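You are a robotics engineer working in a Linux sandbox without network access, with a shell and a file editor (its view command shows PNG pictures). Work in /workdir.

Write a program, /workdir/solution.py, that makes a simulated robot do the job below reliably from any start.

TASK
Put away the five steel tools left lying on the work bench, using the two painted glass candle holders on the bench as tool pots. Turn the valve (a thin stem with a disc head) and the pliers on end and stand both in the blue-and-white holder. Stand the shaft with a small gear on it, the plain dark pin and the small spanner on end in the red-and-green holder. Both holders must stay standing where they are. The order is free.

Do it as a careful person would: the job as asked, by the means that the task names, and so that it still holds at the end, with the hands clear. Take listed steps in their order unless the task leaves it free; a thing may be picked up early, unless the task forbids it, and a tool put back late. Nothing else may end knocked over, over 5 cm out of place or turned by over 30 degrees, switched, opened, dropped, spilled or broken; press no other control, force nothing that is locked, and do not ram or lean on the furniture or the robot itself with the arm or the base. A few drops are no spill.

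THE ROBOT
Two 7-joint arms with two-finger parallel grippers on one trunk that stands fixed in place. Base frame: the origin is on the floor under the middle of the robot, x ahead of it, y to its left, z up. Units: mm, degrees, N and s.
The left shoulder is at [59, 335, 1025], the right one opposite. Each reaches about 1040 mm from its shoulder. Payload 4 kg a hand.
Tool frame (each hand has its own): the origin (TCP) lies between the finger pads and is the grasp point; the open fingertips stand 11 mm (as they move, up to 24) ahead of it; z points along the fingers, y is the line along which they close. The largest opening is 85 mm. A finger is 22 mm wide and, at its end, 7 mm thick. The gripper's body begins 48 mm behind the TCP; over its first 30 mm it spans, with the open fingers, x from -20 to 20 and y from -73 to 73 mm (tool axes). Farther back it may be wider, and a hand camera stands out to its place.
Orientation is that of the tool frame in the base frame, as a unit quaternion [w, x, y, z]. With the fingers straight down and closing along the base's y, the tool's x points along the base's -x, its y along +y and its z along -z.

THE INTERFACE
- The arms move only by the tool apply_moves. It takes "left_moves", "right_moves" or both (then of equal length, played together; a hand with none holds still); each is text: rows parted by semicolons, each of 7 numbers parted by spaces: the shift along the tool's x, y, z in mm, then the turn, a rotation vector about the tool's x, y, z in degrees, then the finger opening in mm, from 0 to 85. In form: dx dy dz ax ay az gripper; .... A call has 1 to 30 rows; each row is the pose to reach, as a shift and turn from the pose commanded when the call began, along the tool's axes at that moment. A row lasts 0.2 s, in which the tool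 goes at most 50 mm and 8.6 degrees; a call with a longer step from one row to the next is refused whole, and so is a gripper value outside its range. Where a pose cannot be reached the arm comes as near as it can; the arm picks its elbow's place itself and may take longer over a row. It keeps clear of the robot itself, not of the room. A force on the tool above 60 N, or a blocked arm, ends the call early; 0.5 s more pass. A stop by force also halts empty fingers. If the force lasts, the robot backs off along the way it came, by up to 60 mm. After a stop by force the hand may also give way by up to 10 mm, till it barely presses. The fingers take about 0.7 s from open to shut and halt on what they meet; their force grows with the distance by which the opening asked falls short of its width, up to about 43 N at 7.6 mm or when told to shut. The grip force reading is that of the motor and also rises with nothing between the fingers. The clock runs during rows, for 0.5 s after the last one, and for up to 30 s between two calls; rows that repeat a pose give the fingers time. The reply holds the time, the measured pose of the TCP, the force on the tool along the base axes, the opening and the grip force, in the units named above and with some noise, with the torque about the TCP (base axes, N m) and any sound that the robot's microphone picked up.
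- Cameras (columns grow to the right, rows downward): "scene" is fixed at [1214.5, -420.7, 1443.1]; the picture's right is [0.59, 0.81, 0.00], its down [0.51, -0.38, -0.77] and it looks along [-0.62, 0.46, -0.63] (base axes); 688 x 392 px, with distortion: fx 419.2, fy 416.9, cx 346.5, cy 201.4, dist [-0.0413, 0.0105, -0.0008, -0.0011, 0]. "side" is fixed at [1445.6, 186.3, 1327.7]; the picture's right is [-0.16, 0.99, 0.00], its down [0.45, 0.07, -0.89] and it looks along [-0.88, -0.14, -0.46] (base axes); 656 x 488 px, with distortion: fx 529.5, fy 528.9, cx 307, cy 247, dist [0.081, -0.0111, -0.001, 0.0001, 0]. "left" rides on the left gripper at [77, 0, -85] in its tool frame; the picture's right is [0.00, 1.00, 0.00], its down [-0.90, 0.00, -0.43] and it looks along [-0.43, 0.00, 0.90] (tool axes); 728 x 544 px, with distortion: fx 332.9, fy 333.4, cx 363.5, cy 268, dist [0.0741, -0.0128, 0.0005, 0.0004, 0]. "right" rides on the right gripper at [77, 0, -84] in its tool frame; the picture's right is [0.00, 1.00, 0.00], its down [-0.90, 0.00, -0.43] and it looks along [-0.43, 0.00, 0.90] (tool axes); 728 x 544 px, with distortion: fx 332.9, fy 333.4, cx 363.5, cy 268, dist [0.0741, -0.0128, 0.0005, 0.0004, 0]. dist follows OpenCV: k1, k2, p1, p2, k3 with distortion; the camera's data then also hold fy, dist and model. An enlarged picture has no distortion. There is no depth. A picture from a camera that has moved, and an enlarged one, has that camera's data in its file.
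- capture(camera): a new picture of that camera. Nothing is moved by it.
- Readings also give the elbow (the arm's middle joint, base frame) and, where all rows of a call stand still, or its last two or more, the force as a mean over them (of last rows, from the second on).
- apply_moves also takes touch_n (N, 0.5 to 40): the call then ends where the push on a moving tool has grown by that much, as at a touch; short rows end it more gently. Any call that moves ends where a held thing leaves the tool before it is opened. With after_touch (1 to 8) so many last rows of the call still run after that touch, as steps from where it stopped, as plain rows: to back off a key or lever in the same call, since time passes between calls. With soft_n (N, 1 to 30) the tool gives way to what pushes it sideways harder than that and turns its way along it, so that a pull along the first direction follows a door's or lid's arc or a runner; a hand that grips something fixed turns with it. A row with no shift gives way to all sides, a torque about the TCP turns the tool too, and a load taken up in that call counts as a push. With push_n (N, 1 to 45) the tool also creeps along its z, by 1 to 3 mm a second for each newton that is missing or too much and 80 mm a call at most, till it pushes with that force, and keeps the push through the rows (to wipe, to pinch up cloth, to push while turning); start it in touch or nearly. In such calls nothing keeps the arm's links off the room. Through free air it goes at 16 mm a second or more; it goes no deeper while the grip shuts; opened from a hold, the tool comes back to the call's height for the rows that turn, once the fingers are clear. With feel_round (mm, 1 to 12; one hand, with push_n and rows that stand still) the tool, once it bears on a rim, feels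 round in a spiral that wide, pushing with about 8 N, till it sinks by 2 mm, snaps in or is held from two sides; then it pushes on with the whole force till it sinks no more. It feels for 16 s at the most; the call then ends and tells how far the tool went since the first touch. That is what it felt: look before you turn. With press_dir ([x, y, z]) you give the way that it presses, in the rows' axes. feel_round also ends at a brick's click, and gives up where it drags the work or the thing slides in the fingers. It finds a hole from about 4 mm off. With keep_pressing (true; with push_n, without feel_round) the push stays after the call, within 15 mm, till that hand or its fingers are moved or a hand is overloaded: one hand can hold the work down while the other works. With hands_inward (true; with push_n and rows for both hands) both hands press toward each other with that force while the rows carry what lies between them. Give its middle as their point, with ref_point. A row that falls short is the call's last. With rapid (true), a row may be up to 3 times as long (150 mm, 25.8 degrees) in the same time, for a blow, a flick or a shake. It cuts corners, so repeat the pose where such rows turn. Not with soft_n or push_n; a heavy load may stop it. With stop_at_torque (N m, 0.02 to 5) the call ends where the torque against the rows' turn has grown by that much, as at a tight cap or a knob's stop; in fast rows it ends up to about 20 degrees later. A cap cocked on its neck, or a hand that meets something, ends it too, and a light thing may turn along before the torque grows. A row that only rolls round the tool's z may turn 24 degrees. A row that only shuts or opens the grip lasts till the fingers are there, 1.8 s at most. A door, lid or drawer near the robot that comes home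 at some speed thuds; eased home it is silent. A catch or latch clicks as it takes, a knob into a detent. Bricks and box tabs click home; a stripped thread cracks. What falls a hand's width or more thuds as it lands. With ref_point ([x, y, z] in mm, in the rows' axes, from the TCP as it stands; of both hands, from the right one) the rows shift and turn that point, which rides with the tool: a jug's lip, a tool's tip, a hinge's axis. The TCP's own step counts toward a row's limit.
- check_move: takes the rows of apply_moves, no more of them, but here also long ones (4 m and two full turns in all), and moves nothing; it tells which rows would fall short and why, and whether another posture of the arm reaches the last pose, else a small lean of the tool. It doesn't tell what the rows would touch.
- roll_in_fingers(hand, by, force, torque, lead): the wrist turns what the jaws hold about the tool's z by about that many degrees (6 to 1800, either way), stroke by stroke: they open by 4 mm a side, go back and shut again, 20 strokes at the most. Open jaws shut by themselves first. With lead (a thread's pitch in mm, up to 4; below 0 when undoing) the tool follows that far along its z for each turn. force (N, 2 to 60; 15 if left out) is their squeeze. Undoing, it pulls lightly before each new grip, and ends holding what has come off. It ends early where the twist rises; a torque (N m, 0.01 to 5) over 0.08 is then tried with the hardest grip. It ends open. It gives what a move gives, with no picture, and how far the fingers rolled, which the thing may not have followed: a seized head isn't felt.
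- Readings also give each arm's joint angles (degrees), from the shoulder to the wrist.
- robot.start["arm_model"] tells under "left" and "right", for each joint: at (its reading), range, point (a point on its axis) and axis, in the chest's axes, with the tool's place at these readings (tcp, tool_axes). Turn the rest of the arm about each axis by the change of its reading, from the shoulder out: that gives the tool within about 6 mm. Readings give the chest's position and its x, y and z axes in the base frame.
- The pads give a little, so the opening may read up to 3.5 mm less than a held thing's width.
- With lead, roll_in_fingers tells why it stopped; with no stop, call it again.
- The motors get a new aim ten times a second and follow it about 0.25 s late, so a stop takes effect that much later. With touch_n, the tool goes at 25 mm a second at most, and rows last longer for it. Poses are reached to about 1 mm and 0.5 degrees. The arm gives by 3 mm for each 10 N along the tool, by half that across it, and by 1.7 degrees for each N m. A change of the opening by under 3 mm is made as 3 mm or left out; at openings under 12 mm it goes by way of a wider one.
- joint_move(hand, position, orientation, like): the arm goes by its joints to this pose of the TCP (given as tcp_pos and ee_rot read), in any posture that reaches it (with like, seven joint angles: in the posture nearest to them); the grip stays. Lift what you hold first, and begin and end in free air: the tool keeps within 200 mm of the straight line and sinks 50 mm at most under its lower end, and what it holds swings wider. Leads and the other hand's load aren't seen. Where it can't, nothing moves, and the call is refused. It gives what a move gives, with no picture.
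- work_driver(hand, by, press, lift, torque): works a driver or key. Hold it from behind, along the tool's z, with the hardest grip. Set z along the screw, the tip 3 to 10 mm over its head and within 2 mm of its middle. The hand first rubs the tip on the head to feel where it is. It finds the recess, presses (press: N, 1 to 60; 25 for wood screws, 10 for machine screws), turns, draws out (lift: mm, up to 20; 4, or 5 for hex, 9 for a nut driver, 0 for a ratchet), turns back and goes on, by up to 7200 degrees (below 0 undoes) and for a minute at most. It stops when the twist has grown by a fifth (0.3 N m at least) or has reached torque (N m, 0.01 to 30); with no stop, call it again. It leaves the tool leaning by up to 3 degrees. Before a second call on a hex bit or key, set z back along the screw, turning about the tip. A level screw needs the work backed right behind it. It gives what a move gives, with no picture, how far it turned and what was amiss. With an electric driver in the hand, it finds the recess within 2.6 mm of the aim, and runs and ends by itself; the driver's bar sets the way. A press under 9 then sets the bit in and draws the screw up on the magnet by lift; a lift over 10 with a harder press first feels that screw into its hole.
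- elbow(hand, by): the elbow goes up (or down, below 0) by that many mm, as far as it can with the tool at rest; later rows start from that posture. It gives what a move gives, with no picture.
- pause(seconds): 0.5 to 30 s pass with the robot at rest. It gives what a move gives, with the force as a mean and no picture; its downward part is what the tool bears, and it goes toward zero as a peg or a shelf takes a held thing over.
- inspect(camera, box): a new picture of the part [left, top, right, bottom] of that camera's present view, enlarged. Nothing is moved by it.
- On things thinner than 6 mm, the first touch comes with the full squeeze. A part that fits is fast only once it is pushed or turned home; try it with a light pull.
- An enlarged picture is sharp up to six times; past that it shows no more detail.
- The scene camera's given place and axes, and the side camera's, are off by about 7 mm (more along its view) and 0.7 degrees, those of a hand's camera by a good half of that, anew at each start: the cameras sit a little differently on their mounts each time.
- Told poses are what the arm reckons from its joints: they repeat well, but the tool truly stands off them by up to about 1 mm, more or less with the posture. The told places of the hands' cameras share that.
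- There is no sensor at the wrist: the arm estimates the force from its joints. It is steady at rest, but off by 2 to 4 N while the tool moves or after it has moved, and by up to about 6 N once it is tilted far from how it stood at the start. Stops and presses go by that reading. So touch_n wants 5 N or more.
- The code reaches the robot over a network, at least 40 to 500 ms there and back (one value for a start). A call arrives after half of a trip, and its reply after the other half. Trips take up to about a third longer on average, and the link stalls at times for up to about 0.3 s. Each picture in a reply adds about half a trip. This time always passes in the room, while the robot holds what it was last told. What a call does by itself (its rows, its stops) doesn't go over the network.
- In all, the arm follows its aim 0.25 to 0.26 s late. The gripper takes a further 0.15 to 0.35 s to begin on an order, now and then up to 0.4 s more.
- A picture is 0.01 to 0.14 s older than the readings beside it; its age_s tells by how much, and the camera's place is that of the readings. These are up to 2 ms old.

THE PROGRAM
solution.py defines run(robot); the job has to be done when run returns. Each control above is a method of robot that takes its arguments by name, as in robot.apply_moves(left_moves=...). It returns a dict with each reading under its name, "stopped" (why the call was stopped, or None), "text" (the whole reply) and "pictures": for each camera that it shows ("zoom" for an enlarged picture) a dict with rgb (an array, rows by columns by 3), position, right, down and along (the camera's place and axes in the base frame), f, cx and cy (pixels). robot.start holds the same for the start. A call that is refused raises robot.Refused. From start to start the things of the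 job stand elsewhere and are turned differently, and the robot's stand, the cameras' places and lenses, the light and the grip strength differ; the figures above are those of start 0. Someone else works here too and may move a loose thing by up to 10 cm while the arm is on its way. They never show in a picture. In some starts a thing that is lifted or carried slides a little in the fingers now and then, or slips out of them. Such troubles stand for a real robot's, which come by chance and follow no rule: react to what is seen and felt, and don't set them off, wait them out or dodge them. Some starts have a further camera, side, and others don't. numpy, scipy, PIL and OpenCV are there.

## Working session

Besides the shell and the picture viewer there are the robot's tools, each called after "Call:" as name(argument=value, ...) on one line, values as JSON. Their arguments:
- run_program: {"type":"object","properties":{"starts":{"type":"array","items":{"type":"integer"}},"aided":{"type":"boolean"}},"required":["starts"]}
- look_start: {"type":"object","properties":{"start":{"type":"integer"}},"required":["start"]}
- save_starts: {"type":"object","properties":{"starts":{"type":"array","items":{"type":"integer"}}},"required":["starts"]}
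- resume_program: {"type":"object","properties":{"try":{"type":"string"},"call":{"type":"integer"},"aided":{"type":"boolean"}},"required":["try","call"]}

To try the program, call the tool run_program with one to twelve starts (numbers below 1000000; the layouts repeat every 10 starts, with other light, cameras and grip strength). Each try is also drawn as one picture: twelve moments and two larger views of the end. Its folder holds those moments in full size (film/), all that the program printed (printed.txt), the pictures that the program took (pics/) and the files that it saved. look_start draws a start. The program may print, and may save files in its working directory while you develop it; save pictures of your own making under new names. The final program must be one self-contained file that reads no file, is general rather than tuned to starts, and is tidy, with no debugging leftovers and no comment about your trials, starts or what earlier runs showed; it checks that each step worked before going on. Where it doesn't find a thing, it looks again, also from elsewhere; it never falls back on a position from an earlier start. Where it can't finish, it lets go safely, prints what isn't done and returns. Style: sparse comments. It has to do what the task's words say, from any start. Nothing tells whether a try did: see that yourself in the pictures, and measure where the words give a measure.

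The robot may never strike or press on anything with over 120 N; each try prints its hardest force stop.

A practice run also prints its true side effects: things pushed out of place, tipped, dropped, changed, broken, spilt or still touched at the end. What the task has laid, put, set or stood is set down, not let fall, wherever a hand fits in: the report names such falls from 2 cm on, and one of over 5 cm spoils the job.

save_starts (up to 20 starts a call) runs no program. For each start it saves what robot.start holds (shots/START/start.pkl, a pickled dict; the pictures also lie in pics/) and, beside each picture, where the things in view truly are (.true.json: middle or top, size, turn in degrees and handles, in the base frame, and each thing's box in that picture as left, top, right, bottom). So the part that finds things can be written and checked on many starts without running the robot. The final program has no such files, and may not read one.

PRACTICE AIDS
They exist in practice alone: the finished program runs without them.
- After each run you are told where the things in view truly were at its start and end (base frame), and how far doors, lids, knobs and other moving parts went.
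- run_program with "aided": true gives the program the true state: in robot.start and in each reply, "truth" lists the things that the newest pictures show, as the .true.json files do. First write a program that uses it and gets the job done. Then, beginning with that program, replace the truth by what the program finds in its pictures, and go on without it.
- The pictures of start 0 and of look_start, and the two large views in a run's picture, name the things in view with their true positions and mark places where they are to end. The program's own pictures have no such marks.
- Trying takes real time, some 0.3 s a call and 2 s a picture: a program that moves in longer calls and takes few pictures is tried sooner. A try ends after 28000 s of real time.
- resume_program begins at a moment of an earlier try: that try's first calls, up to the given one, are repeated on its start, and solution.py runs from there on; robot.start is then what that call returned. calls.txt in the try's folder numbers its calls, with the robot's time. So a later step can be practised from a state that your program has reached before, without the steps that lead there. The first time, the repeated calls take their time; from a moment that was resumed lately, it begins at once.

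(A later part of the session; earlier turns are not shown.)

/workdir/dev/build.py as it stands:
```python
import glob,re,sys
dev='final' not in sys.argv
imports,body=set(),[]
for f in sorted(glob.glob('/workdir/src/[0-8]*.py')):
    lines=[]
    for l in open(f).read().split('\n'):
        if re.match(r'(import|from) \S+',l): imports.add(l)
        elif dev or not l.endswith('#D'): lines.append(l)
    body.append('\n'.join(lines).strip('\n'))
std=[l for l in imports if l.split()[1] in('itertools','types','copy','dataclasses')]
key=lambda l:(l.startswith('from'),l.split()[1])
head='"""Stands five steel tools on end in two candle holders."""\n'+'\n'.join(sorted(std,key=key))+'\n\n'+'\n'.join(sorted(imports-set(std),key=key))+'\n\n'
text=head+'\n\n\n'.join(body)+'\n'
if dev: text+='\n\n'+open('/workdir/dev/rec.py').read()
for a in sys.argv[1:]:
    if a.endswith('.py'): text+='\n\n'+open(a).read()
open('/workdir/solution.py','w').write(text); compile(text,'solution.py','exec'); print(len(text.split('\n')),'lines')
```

```bash
cd /workdir; cat src/50_plan.py
```

```text
import itertools
from types import SimpleNamespace

import numpy as np
from scipy.spatial import cKDTree


def bearing(v):
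    return np.degrees(np.arctan2(v[1], v[0]))


def apart(a, b):
    return np.abs((np.subtract(a, b) + 180) % 360 - 180)


def tight(room, wanted):
    return max(0, wanted - room) ** 2 / wanted


class Scene:
    """What stands in the way, as it is known now."""

    def __init__(self, bench, bench_map, holders, tools):
        self.bench, self.map = bench, bench_map
        self.holders = [h for h in holders if h.centre is not None]
        self.tools = [t for t in tools if t.pose is not None]
        self.tree = cKDTree(np.vstack([carry(t.pose, t.points) for t in self.tools] + [np.zeros((1, 3))]))

    def to_holders(self, points):
        return np.min([h.distance(points) for h in self.holders] + [np.full(points.shape[:-1], 999.)], 0)

    def to_tools(self, points, within=120):
        return np.minimum(self.tree.query(points, distance_upper_bound=within)[0], within)

    def room(self, centres, radii, within=120):
        return np.minimum(self.to_holders(centres), self.to_tools(centres, within)) - radii

    def hand_room(self, poses, opening):
        """Least clearance of the hand; its fingers may come down to the bench."""
        balls = hand_balls(opening)
        centres, radii = carry(poses, balls[:, :3]), balls[:, 3]
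        body = radii > 10
        return min(self.room(centres[..., ~body, :], radii[~body], 18).min(), self.room(centres[..., body, :], radii[body], 64).min(),
                   (centres[..., body, 2] - radii[body]).min() - self.bench - 3)


def pinch_point(lean, side, width, height):
    """Middle of the pad's level section at a height over its lowest corner, in the tool frame."""
    s, c = np.sin(np.radians(abs(lean))), np.cos(np.radians(lean))
    run = min(22, height / max(s, 1e-6))
    return np.array([side * (1 if lean >= 0 else -1) * (run / 2 - 11), 0, tip_ahead(width) - (height - run * s / 2) / c])


def grasp_of(tool, choice, bench):
    """Hand pose for the grasp, and the tool's pose in the hand once the pads have squared it.

    The fingers lean toward the tool's foot; with side 1 the camera is on the foot's side too."""
    end, x, width, lean, side, yaw, roll = choice
    toward_foot = unit(end * tool.pose[:3, 0] * [1, 1, 0])
    s, c = np.sin(np.radians(lean)), np.cos(np.radians(lean))
    z, across = s * toward_foot - c * UP, side * (c * toward_foot + s * UP)
    square = np.column_stack([across, np.cross(z, across), z])
    point = tool.pose[:3, 3] + x * tool.pose[:3, 0]
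    opening = width + 16 + abs(yaw) / 3
    depth = point[2] - bench - 0.5 - (opening / 2 + 7) * abs(np.sin(np.radians(roll)))
    pinch = pinch_point(lean, side, width, max(1, depth))
    R = turn(UP, yaw) @ turn(toward_foot, roll) @ square
    return SimpleNamespace(choice=choice, end=end, width=width, opening=opening, pose=pose(R, point - R @ pinch), pinch=pinch,
                           held=np.linalg.inv(pose(square, point - square @ pinch)) @ tool.pose)


def grasps(arms, tool, scene, grips, leans):
    """Grasps within reach, cheapest first."""
    out = []
    skews = [(yaw, 0) for yaw in (0, 7, -7, 14, -14)]
    if not tool.flat:
        skews += [(yaw, roll) for yaw in (14, -14, 22, -22) for roll in (6, -6)]
    for (end, x, width), lean, side, (yaw, roll), arm in itertools.product(grips, leans, (1, -1), skews, arms):
        if yaw and width > 20:  # The pads would not square a round head.
            continue
        if tool.pose[2, 3] + x * tool.pose[2, 0] < scene.bench + 1:
            continue
        g = grasp_of(tool, (end, x, width, lean, side, yaw, roll), scene.bench)
        stretch = arm.chain.stretch(g.pose)
        if stretch < REACH + 8:
            g.arm = arm
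            g.cost = 0.7 * leans.index(lean) + (side < 0) + abs(yaw) / 4 + abs(roll) / 2 + max(0, stretch - 690) / 30
            out.append(g)
    return sorted(out, key=lambda g: g.cost)


def approach(g, scene):
    """Adds the way to a grasp and its cost; false if there is none."""
    chain = g.arm.chain
    for height, back in ((50, 45), (100, 20)):
        g.look = chain.drawn_in(shifted(g.pose, height * UP - back * g.pose[:3, 2]))
        way = [g.look, shifted(g.pose, 8 * UP), g.pose, chain.drawn_in(shifted(g.pose, 50 * UP))]
        room = min(scene.hand_room(between(way, 10), g.opening), scene.hand_room(g.look, 85) - 3)
        if room > 3:
            break
    g.postures = chain.postures(way, g.arm.joints) if room > 1.5 else []
    g.cost += tight(room, 7) + tight(scene.map.at(scene.map.bare, carry(g.pose, fingertips(g.opening))).min(), 4)
    return bool(g.postures)


def stances(tool, holder, g):
    """Poses of the tool in a holder at the origin, leaning on the rim toward +x, the hand's heading twisted from that.

    The foot stands near the wall, since a tool that leans far slides on the glass."""
    held_z = unit(g.held[2, :3] * [0, 1, 1])
    own = np.column_stack([[-g.end, 0, 0], held_z, np.cross([-g.end, 0, 0], held_z)])
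    twists = (0,) if tool.stands else [way + by for way in (0, 180) for by in (0, 15, -15, 30, -30, 50, -50)]
    for more, twist in itertools.product((0,) if tool.stands else (0, 3, 6), twists):
        up = turn([0, 1, 0], tool.rest_lean + more) @ UP
        out = unit(heading(twist) - up * (heading(twist) @ up))
        T = pose(np.column_stack([up, out, np.cross(up, out)]) @ own.T, up * tool.half)
        T[2, 3] += holder.FLOOR - carry(T, tool.points)[:, 2].min()
        shifts = np.arange(0, 32, 0.25)[:, None] * heading(0)
        gaps = holder.distance(carry(T, tool.points) + holder.centre + shifts[:, None]).min(1)
        askew = min(apart(twist, 0), apart(twist, 180))
        yield shifted(T, -7 * heading(0) if tool.stands else shifts[np.argmax(gaps < tool.gap) - 1]), askew / (20 if tool.flat else 35) + more / 1.5


def release_width(tool, g, p, scene):
    """A round tool gets as much room as there is, so that no pad drags it if it rolls."""
    for width in () if tool.flat else (g.width + 24, g.width + 19, g.width + 14):
        balls = hand_balls(width)
        if (scene.hand_room(between([p.pose, p.away], 10), width) > 3
                and (scene.to_tools(carry(p.pose, balls[:, :3])) - balls[:, 3]).min() > 8):
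            return width
    return g.width + 9


def placement(tool, holder, g, scene, near, shunned=(), limit=np.inf, like=None):
    """The best way to stand the held tool in the holder, or None."""
    chain, from_tool = g.arm.chain, np.linalg.inv(g.held)
    inside = [t for t in scene.tools if t.stored and t.holder == holder.name]
    taken = [bearing(rise_of(t.pose)) for t in inside if not t.stands]
    slots = [s for s in tool.slots if all(apart(s, a) > 40 for a in taken)] or tool.slots
    options = []
    for local, cost in stances(tool, holder, g):
        for direction in range(-175, 180, 10):
            T = pose(turn(UP, direction), holder.centre) @ local
            P = T @ from_tool
            stretch = chain.stretch(shifted(P, (holder.HEIGHT + 8) * UP))
            if stretch < REACH and P[2, 2] < 0.05:
                foot = T[:3, 3] - rise_of(T) * tool.half
                extra = sum(4 * max(0, 1 - np.linalg.norm(foot - f) / 12) for f in shunned)
                extra += 0 if like is None else np.abs(P[:3, :3] - like[:3, :3]).max() * 4
                options.append((cost + extra + min(apart(slots, direction).min() / 20, 3) + max(0, stretch - 690) / 30, direction, T, P, foot))
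    release, rated = g.width + 9, []
    fingers = hand_balls(release)
    fingers = fingers[fingers[:, 3] < 12]
    for cost, direction, T, P, foot in sorted(options, key=lambda o: o[0])[:400]:
        if cost > min([limit] + [r[0] + 0.7 for r in rated]):
            break
        away = shifted(P, 55 * unit(0.5 * UP - P[:3, 2]))
        room = scene.hand_room(between([P, away], 10), release)
        if room < 1:
            continue
        ways, crowding = [], tight((scene.to_tools(carry(P, fingers[:, :3]), 24) - fingers[:, 3]).min(), 12)
        for inward in (0, -5) if tool.stands else (2, 6, 11):
            aside = -inward * heading(direction)
            way = [shifted(P, aside + (holder.HEIGHT + 8) * UP), shifted(P, aside + 16 * UP), shifted(P, 5 * rise_of(T))]
            poses = between(way + [P], 8)
            points = carry(poses @ g.held, tool.points)
            walls = scene.to_holders(points).min(1)
            ways.append((tight(min(room, scene.hand_room(poses, g.width)), 6) + crowding + 0.6 * tight(scene.to_tools(points, 9).min() - 1, 7)
                         + tight(walls[:-4].min(), 6) + 3 * tight(walls.min(), 1) + abs(inward) / 100, way))
        squeeze, way = min(ways, key=lambda w: w[0])
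        rated.append((cost + squeeze, SimpleNamespace(tool_pose=T, pose=P, way=way, away=away, foot=foot)))
    top = max([holder.centre[2] + holder.HEIGHT + 15] + [carry(t.pose, t.points)[:, 2].max() for t in inside])
    outward, best = unit((holder.centre - chain.shoulder) * [1, 1, 0]), None
    for cost, p in sorted(rated, key=lambda r: r[0])[:6]:
        if best and cost > best.cost:
            break
        p.stage = chain.drawn_in(shifted(p.pose, (top + 15 - p.foot[2]) * UP - 25 * outward))
        p.postures = chain.postures([p.stage] + p.way + [p.pose, p.away], near)
        if p.postures:
            p.cost = cost + 0.3 * p.postures[0][0]
            best = p if best is None or p.cost < best.cost else best
    return best


def plan_transfer(arms, tool, holder, scene, others, limit=14):
    """The cheapest grasp from which the tool can be stood in its holder, or None."""
    best, places = None, {}
    for g in grasps(arms, tool, scene, tool.grips, tool.leans):
        if g.cost + 1.2 > limit:
            break
        if not approach(g, scene):
            continue
        hold = g.arm, g.choice[:5]
        if hold not in places:
            places[hold] = placement(tool, holder, g, others, g.postures[0][2], limit=limit - g.cost)
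        g.place = places[hold]
        if g.place:
            total = g.cost + 0.3 * g.postures[0][0] + g.place.cost + 2 * tool.tried.count((g.arm, g.choice[:4]))
            if total < limit:
                best, limit = g, total
    return best


def resting_places(arm, tool, held, holder, scene, near):
    """Bare places to lay a held tool, handiest for its next grasp first: (way down, postures)."""
    axis = np.linspace(-tool.half, tool.half, 7)[:, None] * [1, 0, 0]
    from_tool, options = np.linalg.inv(held), []
    for x, y, yaw in itertools.product(range(600, 800, 25), range(-520, 521, 40), range(0, 360, 30)):
        T = tool.lying(x, y, yaw, scene.bench)
        if (T @ from_tool)[2, 2] > 0:
            T = T @ np.diag([1., -1, -1, 1])
        if arm.chain.stretch(T @ from_tool) < REACH - 10:
            awkward = min(apart(yaw + 90 - 90 * end, 0) / 40 for end, _, _ in tool.grips)
            options.append((awkward + np.hypot(x - 720, (y - holder.centre[1]) / 3) / 60, T))
    if not options:
        return
    poses = np.array([T for _, T in sorted(options, key=lambda o: o[0])])
    points = carry(poses, axis)
    clear = (scene.map.at(scene.map.bare, points) > 26) & (scene.map.at(scene.map.top, points) > 45) & (scene.room(points, 0) > 50)
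    for T in poses[clear.all(1)][:40]:
        P = T @ from_tool
        way = [arm.chain.drawn_in(shifted(P, 50 * UP)), P]
        if scene.hand_room(between(way, 10), 60) > 5:
            postures = arm.chain.postures(way, near)
            if postures:
                yield way, postures


def arm_gap(centres, radii, other, postures):
    theirs, sizes = other.chain.balls(postures, 85)
    big, mine = sizes > 5.5, radii > 5.5
    theirs, sizes = theirs[:, big].reshape(-1, 3), np.tile(sizes[big], len(postures))
    return (np.linalg.norm(centres[:, mine, None] - theirs, axis=-1) - sizes - radii[mine, None]).min((1, 2)) - 12


DETOURS = sorted(itertools.product((0, 70, -70, -150), (0, 90, -90), (0, 35, 70, 110, 160)),
                 key=lambda d: d[2] + 0.5 * abs(d[1]) + (0.5 * d[0] if d[0] > 0 else -0.9 * d[0]))


def route(arm, other, goal, scene, extra=0):
    """Postures that lead to the goal with the hand near a straight line, as low as is clear; or None."""
    chain, start = arm.chain, arm.joints
    held = None if arm.tool is None else carry(arm.held, arm.tool.points[::6])
    wrong = [h for h in scene.holders if arm.tool is not None and h.name != arm.tool.holder]

    def room(q):
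        centres, radii = chain.balls(q, arm.width, held)
        things = np.minimum(scene.room(centres, radii, 85), centres[..., 2] - radii - scene.bench).min(1)
        return np.minimum(things, arm_gap(centres, radii, other, other.joints[None]))

    def exposure(T):
        """How far the held tool strays toward the bench's edge or over a holder that is not its own."""
        points = carry(T, held)
        inland = scene.map.at(scene.map.top, points.mean(1))
        return (max(0, min(inland[0], inland[-1], 110) - 20 - inland.min())
                + sum(max(0, 45 - np.linalg.norm(points[..., :2] - h.centre[:2], axis=-1).min()) for h in wrong))

    ends = chain.forward(np.array([start, goal]))[0][:, :3, 3]
    at_ends, best, least = room(np.array([start, goal])), None, np.inf
    for detour in DETOURS:
        n = max(int(np.abs(goal - start).max() / 0.8) + 1, int(np.linalg.norm(ends[1] - ends[0]) / 260) + 1, 3 if any(detour) else 1) + extra
        t = np.arange(n + 1)[:, None] / n
        way = start + t * (goal - start)
        if n > 1:
            T = chain.forward(way)[0]
            T[:, :3, 3] = ends[0] + t * (ends[1] - ends[0]) + detour * np.minimum(1, 3.5 * np.minimum(t, 1 - t))
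            q, ok = chain.solve(np.array([chain.drawn_in(x) for x in T]), way)
            ok[[0, -1]] = False
            ok &= np.abs(q - way).max(1) < 0.9
            way[ok] = q[ok]
        dense = np.vstack([np.linspace(a, b, 12) for a, b in zip(way, way[1:])])
        T = chain.forward(dense)[0]
        tcp = T[:, :3, 3]
        wanted = np.min([np.full(len(dense), 24.)] + [r - 3 + 0.15 * np.linalg.norm(tcp - e, axis=1) for r, e in zip(at_ends, ends)], 0)
        if tcp[:, 0].max() < max(ends[:, 0].max(), 780) + 50 and (room(dense) > wanted).all():
            risk = 0 if held is None else exposure(T)
            if risk == 0:
                best, least, pick = way[1:], 0, (detour, T)  #D
                break  #D
                return way[1:]
            if risk + 0.1 * detour[2] < least:
                best, least = way[1:], risk + 0.1 * detour[2]
                pick = detour, T  #D
    if held is not None and best is not None: log('route', pick[0], round(least), 'h', (carry(pick[1], held)[..., 2].min(1).max() - scene.bench).round(), scene.map.at(scene.map.top, carry(pick[1], held).mean(1))[::6].round())  #D
    return best


def lookouts(arm, target, across):
    """Hand poses from which the camera sees the target against the bench, looking along +-across; cheapest first."""
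    out = []
    for azimuth, distance, pitch, roll in itertools.product(range(-180, 180, 15), (300, 380, 460), (30, 42), (0, 180)):
        place = target - distance * (np.cos(np.radians(pitch)) * heading(azimuth) - np.sin(np.radians(pitch)) * UP)
        T = camera_at(place, azimuth, 90 - pitch + (17 if roll else -17), roll)
        if 380 < arm.chain.stretch(T) < 705 and place[0] < 860:
            out.append((8 * (1 - abs(unit(target - place) @ across)) + distance / 200, T))
    return sorted(out, key=lambda o: o[0])
```

```bash
cd /workdir; python3 dev/build.py; cat dev/dn.py dev/sm.py; cat src/20_arm.py
```

```text
1567 lines
"""dn.py 011: for each release: truth of tool relative to the holder just before release and after"""
import sys,glob,pickle,re,numpy as np
np.set_printoptions(suppress=True,precision=1,linewidth=200)
N={'spanner':'old spanner','pin':'steel drift pin','shaft':'pinion shaft','valve':'engine valve','pliers':'pair of pliers'}
for d in sorted(glob.glob('/workdir/runs/%s_start*'%sys.argv[1])):
    L=open(d+'/log.txt').read().split('\n'); start,calls=pickle.load(open(d+'/calls.pkl','rb'))
    for i,l in enumerate(L):
        if '| PLAN' in l: name=l.split('PLAN ')[1].split(' (')[0].split()[-2]; ch=l.split(' (')[1].split(')')[0]
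        if '| place' in l: pl=l
        if '| floor' in l: fl=l
        if '| holder' in l and 'err' in l: herr=re.search(r'err\[[^\]]*\]',l).group(0)
        if '| down' in l and name in sys.argv[2:]:
            c=int(l.split()[0]); tr=calls[c-1][2].get('truth',[])+calls[c-2][2].get('truth',[])
            t=[x for x in tr if x['name']==N[name]]; h=[x for x in tr if x['name']=='candle holder' and (x['size'][0]==48)==(name in('valve','pliers'))]
            st=next((x for x in L[i:i+12] if '| stood' in x),'')
            rel=np.array(t[0]['centre'])-h[0]['top'] if t and h else None
            print(d[-3:],name,ch[:13],'lean',re.search(r'lean (\S+) dir (\S+)',pl).groups(),'f',fl.split('floor ')[1].split(']')[0]+']','h',herr,'| r %.1f z %.0f tilt %s'%(np.hypot(*rel[:2]),rel[2],t[0].get('tilt')) if rel is not None else '', '->',re.findall(r'tilt (\S+)/',st)[:1])
"""compact summary of runs: sm.py 010 [starts]"""
import sys,glob,re
for d in sorted(glob.glob('/workdir/runs/%s_start*'%sys.argv[1]),key=lambda d:int(d.split('start')[1])):
    if len(sys.argv)>2 and d.split('start')[1] not in sys.argv[2:]: continue
    L=open(d+'/log.txt').read().split('\n'); out=[]; tilts={}
    for l in L:
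        c=l.split(' ')[0]
        if '| PLAN' in l: out.append('\n  %s %s'%(c,' '.join(l.split('PLAN ')[1].split(' (')[0].split()[-2:])[:9]))
        elif '| RELAY' in l: out.append('\n  %s RELAY'%c)
        elif '| in hand' in l:
            m=re.findall(r'err\[([^\]]*)\]',l); e=[max(abs(float(x)) for x in v.split()) for v in m]
            out.append('q%s(%s)'%(l.split('in hand ')[1].split()[0][1:],'>'.join('%.0f'%x for x in e)))
        elif '| floor' in l: out.append('f'+l.split('floor ')[1].split()[0])
        elif '| stood' in l:
            out.append('S%s %s'%(l.split('stood ')[1].split()[0][1:],'/'.join(re.findall(r"tilt (\d+)/\d+'",l))))
        elif 'TROUBLE' in l: out.append('[%s %s]'%(c,l.split('TROUBLE ')[1][:46]))
        elif 'SLIP' in l: out.append('SLIP'+re.search(r'\[[^\]]*\]',l).group(0).replace('. ',' '))
        elif 'NO POST' in l: out.append('NP')
        elif ('holder lost' in l and not l.endswith('lost 0')) or 'laid' in l or 'Traceback' in l or 'Error' in l: out.append('{%s}'%l[:60])
        elif 'STOP' in l and 'left the tool' not in l: out.append('{%s}'%l[:90])
        elif 'END' in l: out.append('| '+l)
    print(d.split('/')[-1],' '.join(out))
import numpy as np
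from scipy.spatial.transform import Rotation as Rot

WRIST = 310
REACH = 716
CAMERA = np.array([77., 0, -85])


class Trouble(Exception):
    pass


class Refusal(Trouble):
    """A move that could not be begun."""


class Missing(Trouble):
    """A thing that was looked for from all round."""


class Chain:
    """Kinematics of one arm, for many postures at once."""
    SEEDS = np.radians([[0, 40, -40, 80, j5, j6, j7] for j5 in (-120, 0, 120) for j6 in (-55, 55) for j7 in (-100, 100)])

    def __init__(self, model, chest, axes):
        A = np.array(axes, float).T
        self.at = np.radians(model['at'])
        self.low, self.high = np.radians(model['range']).T
        self.point = np.array(model['point']) @ A.T + chest
        self.axis = unit(np.array(model['axis']) @ A.T)
        self.tool = pose(Rot.from_matrix(A @ np.array(model['tool_axes']).T).as_matrix(), A @ model['tcp'] + chest)
        self.skew = [np.cross(np.eye(3), a) for a in self.axis]
        self.shoulder = self.point[1]

    def forward(self, q):
        T = np.tile(np.eye(4), (len(q), 1, 1))
        R, t, points, axes = T[:, :3, :3], T[:, :3, 3], [], []
        for i, K in enumerate(self.skew):
            points.append(R @ self.point[i] + t)
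            axes.append(R @ self.axis[i])
            a = (q[:, i] - self.at[i])[:, None, None]
            R = R @ (np.eye(3) + np.sin(a) * K + (1 - np.cos(a)) * (K @ K))
            t = points[-1] - R @ self.point[i]
        T[:, :3, :3], T[:, :3, 3] = R, t
        return T @ self.tool, np.stack(points, 1), np.stack(axes, 1)

    def solve(self, goal, q, steps=14, elbow=None):
        for k in range(steps):
            T, points, axes = self.forward(q)
            e = np.hstack([(goal[..., :3, 3] - T[:, :3, 3]) / 300,
                           Rot.from_matrix(goal[..., :3, :3] @ T[:, :3, :3].transpose(0, 2, 1)).as_rotvec()])
            size = np.linalg.norm(e, axis=1)
            e *= np.minimum(1, 0.5 / (size + 1e-9))[:, None]
            J = np.concatenate([np.cross(axes, T[:, None, :3, 3] - points) / 300, axes], 2)
            pull = np.zeros(q.shape)
            if elbow is not None and k < steps - 6:
                pull[:, 2] = 0.25 * (elbow - q[:, 2])
            Jt = J.transpose(0, 2, 1)
            step = J @ np.linalg.solve(Jt @ J + 5e-4 * np.eye(6), e[..., None] - Jt @ pull[..., None])
            q = np.clip(q + pull + step[..., 0], self.low + 0.05, self.high - 0.05)
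        return q, size < 0.005

    def stretch(self, T):
        return np.linalg.norm(T[..., :3, 3] - WRIST * T[..., :3, 2] - self.shoulder, axis=-1)

    def drawn_in(self, T, reach=REACH):
        d = T[:3, 3] - WRIST * T[:3, 2] - self.shoulder
        flat = np.hypot(d[0], d[1])
        return shifted(T, -d * [1, 1, 0] / flat * max(0, flat - np.sqrt(max(reach ** 2 - d[2] ** 2, 0))))

    def postures(self, poses, near):
        """Postures at the first pose from which straight moves lead through the others: (cost, first, last), best first."""
        seeds = np.vstack([near, np.tile(self.SEEDS, (3, 1))])
        elbow = np.radians(np.r_[-40, np.repeat([-60, -35, -10], len(self.SEEDS))])
        first, ok = self.solve(poses[0], seeds, 32, elbow)
        first = first[ok]
        q, cost = first, self.strain(first)
        for T in between(poses, 45)[1:]:
            if not len(q):
                break
            nxt, ok = self.solve(T, q, 6)
            ok &= np.abs(nxt - q).max(1) < 0.6
            first, q, cost = first[ok], nxt[ok], np.maximum(cost, self.strain(nxt))[ok]
        cost = cost + 0.6 * np.linalg.norm(first - near, axis=1)
        out = []
        for i in np.argsort(cost):
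            if all(np.abs(first[i] - f).max() > 0.2 for _, f, _ in out):
                out.append((cost[i], first[i], q[i]))
        return out

    def strain(self, q):
        room = np.minimum(q - self.low, self.high - q)
        limits = np.maximum(0, 0.4 - room).sum(1) * 12
        straight_wrist = np.maximum(0, 0.35 - np.abs(q[:, 5])) * 8
        return limits + straight_wrist + np.abs(q[:, 2] + 0.6) + 10 * np.maximum(0, np.abs(q[:, 0]) - 1.4)

    def balls(self, q, opening, held=None):
        """Centres and radii of balls that cover forearm, hand and held points, which may have pivoted."""
        T, joints, _ = self.forward(q)
        hand = hand_balls(opening)
        if held is not None:
            hand = np.vstack([hand, np.c_[held, 6 + 0.2 * np.linalg.norm(held - [0, 0, 20], axis=1)]])
        links = [joints[:, a] + t * (joints[:, b] - joints[:, a]) for a, b in ((1, 3), (3, 5)) for t in (0.4, 0.6, 0.8, 1)]
        return np.concatenate([carry(T, hand[:, :3]), np.stack(links, 1)], 1), np.r_[hand[:, 3], np.full(len(links), 58)]


def between(poses, step):
    out = [poses[0]]
    for a, b in zip(poses, poses[1:]):
        rotation = Rot.from_matrix(b[:3, :3] @ a[:3, :3].T).as_rotvec()
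        n = int(max(np.linalg.norm(b[:3, 3] - a[:3, 3]), 200 * np.linalg.norm(rotation)) / step) + 1
        out += [pose(Rot.from_rotvec(t * rotation).as_matrix() @ a[:3, :3], a[:3, 3] + t * (b[:3, 3] - a[:3, 3]))
                for t in np.arange(1, n + 1) / n]
    return np.array(out)


class Arm:
    def __init__(self, robot, name, readings):
        self.robot, self.name, self.readings = robot, name, readings
        self.side = 1 if name == 'left' else -1
        self.chain = Chain(robot.start['arm_model'][name], np.array(robot.start['chest position']), robot.start['chest axes'])
        self.opening, self.mount = 85, np.zeros(6)
        self.tool, self.held, self.taken_at = None, None, None
        self.first = robot.start['pictures'][name]
        self.camera = np.linalg.inv(self.pose) @ pose(np.column_stack([self.first[k] for k in ('right', 'down', 'along')]), self.first['position'])

    def read(self, key):
        return np.array(self.readings[f'{self.name}_{key}'], float)

    @property
    def pose(self):
        return pose(Rot.from_quat(np.roll(self.read('ee_rot'), -1)).as_matrix(), self.read('tcp_pos'))

    @property
    def joints(self):
        return np.radians(self.read('joint angles'))

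    @property
    def width(self):
        return float(self.read('width'))

    def call(self, control, **arguments):
        try:
            reply = control(**arguments)
        except self.robot.Refused as why:
            raise Refusal(f'a move was refused ({why})')
        self.readings.update(reply)
        if self.tool is not None and self.opening == 0 and (self.width < 1.5 or 'left the tool' in (reply['stopped'] or '')):
            log('SLIP', self.width, self.pose[:3, 3], reply['stopped'])  #D
            tool, self.tool = self.tool, None
            tool.last_seen = self.pose[:3, 3]
            tool.tried.pop()
            raise Trouble(f'the {tool.name} slipped')
        return reply['stopped']

    def box(self, target, radius):
        """The part of the hand camera's picture that lies round a target."""
        c = carry(np.linalg.inv(self.pose @ self.camera), target[None])[0]
        size, scale = np.array(self.first['rgb'].shape[1::-1]), self.first['f'] / max(c[2], 50)
        half = size * np.clip(radius * scale / size[1], 0.1, 0.5)
        middle = np.clip(c[:2] * scale + [self.first['cx'], self.first['cy']], half, size - half)
        return [int(v) for v in (*(middle - half), *(middle + half))]

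    def picture(self, box=None):
        if box is None:
            return self.robot.capture(camera=self.name)['pictures'][self.name]
        return self.robot.inspect(camera=self.name, box=box)['pictures']['zoom']

    def rows(self, rows, **options):
        text = ';'.join(' '.join(f'{v:.2f}' for v in (*row, self.opening)) for row in rows)
        return self.call(self.robot.apply_moves, **{f'{self.name}_moves': text}, **options)

    def line(self, goal, step=25, **options):
        """Goes straight to the pose; tells why it was stopped, if it was."""
        while True:
            d = np.linalg.inv(self.pose) @ goal
            move = np.r_[d[:3, 3], Rot.from_matrix(d[:3, :3]).as_rotvec(degrees=True)]
            n = int(max(np.linalg.norm(move[:3]) / step, np.linalg.norm(move[3:]) / 5)) + 1
            before = self.pose
            stopped = self.rows([move * (i + 1) / n for i in range(min(n, 30))], **options)
            if stopped or n <= 30:
                return stopped
            if np.abs(self.pose - before).max() < 0.3:
                return 'the arm makes no way'

    def go(self, goal, step=25, **options):
        stopped = self.line(goal, step, **options)
        if stopped or np.linalg.norm(self.pose[:3, 3] - goal[:3, 3]) > 6:
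            raise Trouble(f'the {self.name} hand fell short ({stopped})')

    def nudge(self, by):
        return self.rows([np.r_[by @ self.pose[:3, :3], 0, 0, 0]])

    def fingers(self, opening):
        self.opening = min(opening, 85)
        return self.rows(np.zeros((2, 6)))

    def let_go(self, opening, step=3.1):
        """Opens by small steps, so that the pads steady the tool while it settles."""
        for width in [*np.arange(max(self.width - step, step), opening - step, step), opening]:
            self.fingers(width)

    def swing(self, q, goal=None):
        if goal is None:
            goal = self.chain.forward(q[None])[0][0]
        stopped = self.call(self.robot.joint_move, hand=self.name, position=goal[:3, 3].tolist(), like=np.degrees(q).tolist(),
                            orientation=np.roll(Rot.from_matrix(goal[:3, :3]).as_quat(), 1).tolist())
        if stopped:
            raise Trouble(f'the {self.name} arm was stopped ({stopped})')


def camera_at(place, azimuth, tilt, roll):
    """Hand pose with its camera at a place; the fingers lean from straight down toward the azimuth."""
    R = turn(UP, azimuth) @ turn([0, -1, 0], tilt) @ np.diag([-1., 1, -1]) @ turn(UP, roll)
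    return pose(R, np.array(place) - R @ CAMERA)
```

Call:
run_program(starts=[326,320,321,328,306,310,319], aided=true)

```text
start 326: the program ran to its end; ended at 569 s after 260 calls; force stops 0; side effects: none; picture: runs/045_start326/film.png
truly, at the start (base frame, mm): engine valve middle [772.0, 104.0, 810.0], turned 32.0 degrees; candle holder top [676.0, 6.0, 806.0], turned -136.0 degrees; pinion shaft middle [664.0, 250.0, 812.0], turned -90.0 degrees; candle holder top [770.0, -137.0, 806.0], turned 39.0 degrees; steel drift pin middle [733.0, -350.0, 805.0], turned -90.0 degrees; old spanner middle [671.0, -250.0, 802.0], turned -90.0 degrees; pair of pliers middle [702.0, 373.0, 804.0], turned -90.0 degrees; painted candle holder middle [676.0, 6.0, 837.0], turned -74.0 degrees; painted candle holder middle [770.0, -137.0, 837.0], turned 108.0 degrees; pliers handle middle [688.0, 365.0, 805.0], turned to -0.0 degrees (shut 0.0, open 28.0)
truly, at the end (base frame, mm): engine valve middle [669.0, 7.0, 860.0], turned -97.0 degrees; candle holder top [676.0, 6.0, 806.0], turned -136.0 degrees; pinion shaft middle [749.0, -138.0, 862.0], turned 95.0 degrees; candle holder top [770.0, -137.0, 806.0], turned 39.0 degrees; steel drift pin middle [792.0, -147.0, 853.0], turned 84.0 degrees; old spanner middle [780.0, -112.0, 855.0], turned 155.0 degrees; pair of pliers middle [701.0, -5.0, 884.0], turned 75.0 degrees
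truly, parts that move: pliers handle turns from 0 (shut) to 28 (open) degrees: -0 at the start, -0 to 0.2 on the way, 0 at the end; tag drawer slides from 0 (shut) to 320 (open) mm: 0 at the start, 0 to 0 on the way, 0 at the end; brown fob key ring turns from -120 (shut) to 120 (open) degrees: -0.1 at the start, -0.1 to -0.1 on the way, -0.1 at the end; press lever turns from 0 (shut) to 63 (open) degrees: -0 at the start, -0 to -0 on the way, -0 at the end; burnishing wheel turns from 0 (shut) to 360 (open) degrees: -0 at the start, -0 to -0 on the way, -0 at the end; burnisher switch turns from 0 (shut) to 60 (open) degrees: 0 at the start, 0 to 0 on the way, 0 at the end; brown fob rivet slides from 0 (shut) to 3 (open) mm: 0 at the start, 0 to 0 on the way, 0 at the end; teal fob key ring turns from -120 (shut) to 120 (open) degrees: -0.1 at the start, -0.1 to -0.1 on the way, -0.1 at the end
Setback: the valve slipped.
Setback: the pair of pliers slipped.

start 320: the program ran to its end; ended at 450 s after 245 calls; force stops 0; side effects: none; picture: runs/045_start320/film.png
truly, at the start (base frame, mm): engine valve middle [822.0, 154.0, 810.0], turned 32.0 degrees; candle holder top [706.0, 33.0, 806.0], turned 123.0 degrees; pinion shaft middle [714.0, 300.0, 812.0], turned -90.0 degrees; candle holder top [834.0, -175.0, 806.0], turned -142.0 degrees; steel drift pin middle [783.0, -300.0, 805.0], turned -90.0 degrees; old spanner middle [721.0, -200.0, 802.0], turned -90.0 degrees; pair of pliers middle [752.0, 424.0, 804.0], turned -90.0 degrees; painted candle holder middle [706.0, 33.0, 837.0], turned -175.0 degrees
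truly, at the end (base frame, mm): engine valve middle [699.0, 35.0, 860.0], turned -173.0 degrees; candle holder top [706.0, 33.0, 806.0], turned 123.0 degrees; pinion shaft middle [813.0, -175.0, 862.0], turned 99.0 degrees; candle holder top [834.0, -175.0, 806.0], turned -142.0 degrees; steel drift pin middle [856.0, -184.0, 852.0], turned 79.0 degrees; old spanner middle [844.0, -149.0, 855.0], turned 156.0 degrees; pair of pliers middle [732.0, 25.0, 884.0], turned 83.0 degrees
truly, parts that move: pliers handle turns from 0 (shut) to 28 (open) degrees: -0 at the start, -0 to 0.1 on the way, 0 at the end; brown fob key ring turns from -120 (shut) to 120 (open) degrees: -0.1 at the start, -0.1 to -0.1 on the way, -0.1 at the end; brown fob rivet slides from 0 (shut) to 3 (open) mm: 0 at the start, 0 to 0 on the way, 0 at the end; tag drawer slides from 0 (shut) to 320 (open) mm: 0 at the start, 0 to 0 on the way, 0 at the end; burnisher switch turns from 0 (shut) to 60 (open) degrees: 0 at the start, 0 to 0 on the way, 0 at the end; tool drawer slides from 0 (shut) to 320 (open) mm: 0 at the start, 0 to 0 on the way, 0 at the end; burnishing wheel turns from 0 (shut) to 360 (open) degrees: -0 at the start, -0 to -0 on the way, -0 at the end; strap drawer slides from 0 (shut) to 320 (open) mm: 0 at the start, 0 to 0 on the way, 0 at the end
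Setback: the pair of pliers slipped.

start 321: the program ran to its end; ended at 488 s after 235 calls; force stops 0; side effects: none; picture: runs/045_start321/film.png
truly, at the start (base frame, mm): engine valve middle [822.0, 103.0, 810.0], turned 32.0 degrees; candle holder top [773.0, -92.0, 806.0], turned -179.0 degrees; pinion shaft middle [714.0, 250.0, 812.0], turned -90.0 degrees; candle holder top [846.0, -234.0, 806.0], turned -128.0 degrees; steel drift pin middle [783.0, -350.0, 805.0], turned -90.0 degrees; old spanner middle [721.0, -250.0, 802.0], turned -90.0 degrees; pair of pliers middle [752.0, 373.0, 804.0], turned -90.0 degrees; painted candle holder middle [773.0, -92.0, 837.0], turned -117.0 degrees; painted candle holder middle [846.0, -234.0, 837.0], turned -58.0 degrees
truly, at the end (base frame, mm): engine valve middle [767.0, -91.0, 860.0], turned -172.0 degrees; candle holder top [773.0, -92.0, 806.0], turned -179.0 degrees; pinion shaft middle [826.0, -234.0, 862.0], turned 66.0 degrees; candle holder top [846.0, -234.0, 806.0], turned -128.0 degrees; steel drift pin middle [862.0, -214.0, 853.0], turned 130.0 degrees; old spanner middle [868.0, -251.0, 855.0], turned 53.0 degrees; pair of pliers middle [798.0, -104.0, 884.0], turned 75.0 degrees
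truly, parts that move: pliers handle turns from 0 (shut) to 28 (open) degrees: -0 at the start, -0 to 0.1 on the way, 0.1 at the end; tag drawer slides from 0 (shut) to 320 (open) mm: 0 at the start, 0 to 0 on the way, 0 at the end; press lever turns from 0 (shut) to 63 (open) degrees: -0 at the start, -0 to -0 on the way, -0 at the end; burnisher switch turns from 0 (shut) to 60 (open) degrees: 0 at the start, 0 to 0 on the way, 0 at the end; burnishing wheel turns from 0 (shut) to 360 (open) degrees: -0 at the start, -0 to -0 on the way, -0 at the end; strap drawer slides from 0 (shut) to 320 (open) mm: 0 at the start, 0 to 0 on the way, 0 at the end; teal fob key ring turns from -120 (shut) to 120 (open) degrees: -0.1 at the start, -0.1 to -0.1 on the way, -0.1 at the end; tool drawer slides from 0 (shut) to 320 (open) mm: 0 at the start, 0 to 0 on the way, 0 at the end
Setback: the spanner is not where it was.

start 328: the program ran to its end; ended at 446 s after 230 calls; force stops 0; side effects: none; picture: runs/045_start328/film.png
truly, at the start (base frame, mm): engine valve middle [772.0, 104.0, 810.0], turned 32.0 degrees; candle holder top [687.0, -41.0, 806.0], turned -112.0 degrees; pinion shaft middle [664.0, 250.0, 812.0], turned -90.0 degrees; candle holder top [793.0, -247.0, 806.0], turned 108.0 degrees; steel drift pin middle [733.0, -350.0, 805.0], turned -90.0 degrees; old spanner middle [671.0, -250.0, 802.0], turned -90.0 degrees; pair of pliers middle [702.0, 373.0, 804.0], turned -90.0 degrees; painted candle holder middle [687.0, -41.0, 837.0], turned -49.0 degrees; painted candle holder middle [793.0, -247.0, 837.0], turned 178.0 degrees
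truly, at the end (base frame, mm): engine valve middle [679.0, -41.0, 860.0], turned -172.0 degrees; candle holder top [687.0, -41.0, 806.0], turned -112.0 degrees; pinion shaft middle [772.0, -247.0, 862.0], turned 92.0 degrees; candle holder top [793.0, -247.0, 806.0], turned 108.0 degrees; steel drift pin middle [814.0, -258.0, 853.0], turned 83.0 degrees; old spanner middle [808.0, -225.0, 855.0], turned 144.0 degrees; pair of pliers middle [711.0, -53.0, 884.0], turned 75.0 degrees; painted candle holder middle [793.0, -247.0, 837.0], turned 178.0 degrees
truly, parts that move: pliers handle turns from 0 (shut) to 28 (open) degrees: -0 at the start, -0 to 0.1 on the way, 0 at the end; tag drawer slides from 0 (shut) to 320 (open) mm: 0 at the start, 0 to 0 on the way, 0 at the end; brown fob key ring turns from -120 (shut) to 120 (open) degrees: -0.1 at the start, -0.1 to -0.1 on the way, -0.1 at the end; press lever turns from 0 (shut) to 63 (open) degrees: -0 at the start, -0 to -0 on the way, -0 at the end; burnishing wheel turns from 0 (shut) to 360 (open) degrees: -0 at the start, -0 to -0 on the way, -0 at the end; burnisher switch turns from 0 (shut) to 60 (open) degrees: 0 at the start, 0 to 0 on the way, 0 at the end; teal fob key ring turns from -120 (shut) to 120 (open) degrees: -0.1 at the start, -0.1 to -0.1 on the way, -0.1 at the end; strap drawer slides from 0 (shut) to 320 (open) mm: 0 at the start, 0 to 0 on the way, 0 at the end

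start 306: the program ran to its end; ended at 417 s after 235 calls; force stops 0; side effects: none; picture: runs/045_start306/film.png
truly, at the start (base frame, mm): engine valve middle [772.0, 104.0, 810.0], turned 32.0 degrees; candle holder top [676.0, 6.0, 806.0], turned -136.0 degrees; pinion shaft middle [664.0, 250.0, 812.0], turned -90.0 degrees; candle holder top [770.0, -137.0, 806.0], turned 39.0 degrees; steel drift pin middle [733.0, -350.0, 805.0], turned -90.0 degrees; old spanner middle [671.0, -250.0, 802.0], turned -90.0 degrees; pair of pliers middle [702.0, 374.0, 804.0], turned -90.0 degrees; painted candle holder middle [676.0, 6.0, 837.0], turned -74.0 degrees; pliers handle middle [688.0, 365.0, 805.0], turned to -0.0 degrees (shut 0.0, open 28.0); care card middle [885.0, 128.0, 801.0], turned -90.0 degrees
truly, at the end (base frame, mm): engine valve middle [670.0, 6.0, 860.0], turned -171.0 degrees; candle holder top [678.0, 6.0, 806.0], turned -134.0 degrees; pinion shaft middle [750.0, -140.0, 862.0], turned 98.0 degrees; candle holder top [771.0, -138.0, 806.0], turned 41.0 degrees; steel drift pin middle [794.0, -149.0, 853.0], turned 112.0 degrees; old spanner middle [784.0, -114.0, 855.0], turned 150.0 degrees; pair of pliers middle [702.0, -3.0, 884.0], turned 76.0 degrees
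truly, parts that move: pliers handle turns from 0 (shut) to 28 (open) degrees: -0 at the start, -0 to -0 on the way, 0 at the end; tag drawer slides from 0 (shut) to 320 (open) mm: 0 at the start, 0 to 0 on the way, 0 at the end; brown fob key ring turns from -120 (shut) to 120 (open) degrees: -0.1 at the start, -0.1 to -0.1 on the way, -0.1 at the end; press lever turns from 0 (shut) to 63 (open) degrees: -0 at the start, -0 to -0 on the way, -0 at the end; burnishing wheel turns from 0 (shut) to 360 (open) degrees: -0 at the start, -0 to -0 on the way, -0 at the end; burnisher switch turns from 0 (shut) to 60 (open) degrees: 0 at the start, 0 to 0 on the way, 0 at the end; brown fob rivet slides from 0 (shut) to 3 (open) mm: 0 at the start, 0 to 0 on the way, 0 at the end; teal fob key ring turns from -120 (shut) to 120 (open) degrees: -0.1 at the start, -0.1 to -0.1 on the way, -0.1 at the end
Setback: the pin is not where it was.

start 310: the program ran to its end; ended at 469 s after 248 calls; force stops 0; side effects: none; picture: runs/045_start310/film.png
truly, at the start (base frame, mm): engine valve middle [822.0, 153.0, 810.0], turned 32.0 degrees; candle holder top [706.0, 33.0, 806.0], turned 123.0 degrees; pinion shaft middle [714.0, 300.0, 812.0], turned -90.0 degrees; candle holder top [834.0, -175.0, 806.0], turned -142.0 degrees; steel drift pin middle [783.0, -300.0, 805.0], turned -90.0 degrees; old spanner middle [721.0, -200.0, 802.0], turned -90.0 degrees; pair of pliers middle [752.0, 423.0, 804.0], turned -90.0 degrees; painted candle holder middle [706.0, 33.0, 837.0], turned -175.0 degrees; painted candle holder middle [834.0, -175.0, 837.0], turned -73.0 degrees; pliers handle middle [738.0, 415.0, 805.0], turned to -0.0 degrees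 (shut 0.0, open 28.0)
truly, at the end (base frame, mm): engine valve middle [698.0, 34.0, 860.0], turned -171.0 degrees; candle holder top [706.0, 33.0, 806.0], turned 123.0 degrees; pinion shaft middle [815.0, -171.0, 862.0], turned 75.0 degrees; candle holder top [834.0, -175.0, 806.0], turned -142.0 degrees; steel drift pin middle [855.0, -191.0, 853.0], turned -164.0 degrees; old spanner middle [836.0, -175.0, 844.0], turned 145.0 degrees; pair of pliers middle [732.0, 26.0, 884.0], turned 85.0 degrees
truly, parts that move: pliers handle turns from 0 (shut) to 28 (open) degrees: -0 at the start, -0 to -0 on the way, 0 at the end; brown fob key ring turns from -120 (shut) to 120 (open) degrees: -0.1 at the start, -0.1 to -0.1 on the way, -0.1 at the end; brown fob rivet slides from 0 (shut) to 3 (open) mm: 0 at the start, 0 to 0 on the way, 0 at the end; tag drawer slides from 0 (shut) to 320 (open) mm: 0 at the start, 0 to 0 on the way, 0 at the end; burnisher switch turns from 0 (shut) to 60 (open) degrees: 0 at the start, 0 to 0 on the way, 0 at the end; burnishing wheel turns from 0 (shut) to 360 (open) degrees: -0 at the start, -0 to -0 on the way, -0 at the end; strap drawer slides from 0 (shut) to 320 (open) mm: 0 at the start, 0 to 0 on the way, 0 at the end; kitchen scale tare button slides from 0 (shut) to 2 (open) mm: -0 at the start, -0 to -0 on the way, -0 at the end
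Setback: the fingers missed the pin.
Setback: the pin is gone from its place.

start 319: the program ran to its end; ended at 408 s after 227 calls; force stops 0; side effects: none; picture: runs/045_start319/film.png
truly, at the start (base frame, mm): engine valve middle [772.0, 154.0, 810.0], turned 32.0 degrees; candle holder top [658.0, 59.0, 806.0], turned 27.0 degrees; pinion shaft middle [664.0, 300.0, 812.0], turned -90.0 degrees; candle holder top [781.0, -92.0, 806.0], turned 146.0 degrees; steel drift pin middle [733.0, -300.0, 805.0], turned -90.0 degrees; old spanner middle [671.0, -200.0, 802.0], turned -90.0 degrees; pair of pliers middle [702.0, 423.0, 804.0], turned -90.0 degrees; painted candle holder middle [658.0, 59.0, 837.0], turned 89.0 degrees; painted candle holder middle [781.0, -92.0, 837.0], turned -144.0 degrees; pliers handle middle [688.0, 415.0, 805.0], turned to -0.0 degrees (shut 0.0, open 28.0)
truly, at the end (base frame, mm): engine valve middle [651.0, 60.0, 860.0], turned -172.0 degrees; candle holder top [658.0, 59.0, 806.0], turned 27.0 degrees; pinion shaft middle [760.0, -92.0, 862.0], turned 93.0 degrees; candle holder top [781.0, -92.0, 806.0], turned 146.0 degrees; steel drift pin middle [796.0, -72.0, 853.0], turned 132.0 degrees; old spanner middle [803.0, -109.0, 855.0], turned 56.0 degrees; pair of pliers middle [685.0, 53.0, 884.0], turned 84.0 degrees; pliers handle middle [686.0, 62.0, 898.0], turned to 0.0 degrees (shut 0.0, open 28.0)
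truly, parts that move: pliers handle turns from 0 (shut) to 28 (open) degrees: -0 at the start, -0 to 0.1 on the way, 0 at the end; brown fob key ring turns from -120 (shut) to 120 (open) degrees: -0.1 at the start, -0.1 to -0.1 on the way, -0.1 at the end; brown fob rivet slides from 0 (shut) to 3 (open) mm: 0 at the start, 0 to 0 on the way, 0 at the end; burnisher switch turns from 0 (shut) to 60 (open) degrees: 0 at the start, 0 to 0 on the way, 0 at the end; press lever turns from 0 (shut) to 63 (open) degrees: -0 at the start, -0 to -0 on the way, -0 at the end; strap drawer slides from 0 (shut) to 320 (open) mm: 0 at the start, 0 to 0 on the way, 0 at the end; teal fob key ring turns from -120 (shut) to 120 (open) degrees: -0.1 at the start, -0.1 to -0.1 on the way, -0.1 at the end; teal fob rivet slides from 0 (shut) to 3 (open) mm: 0 at the start, 0 to 0 on the way, 0 at the end
```

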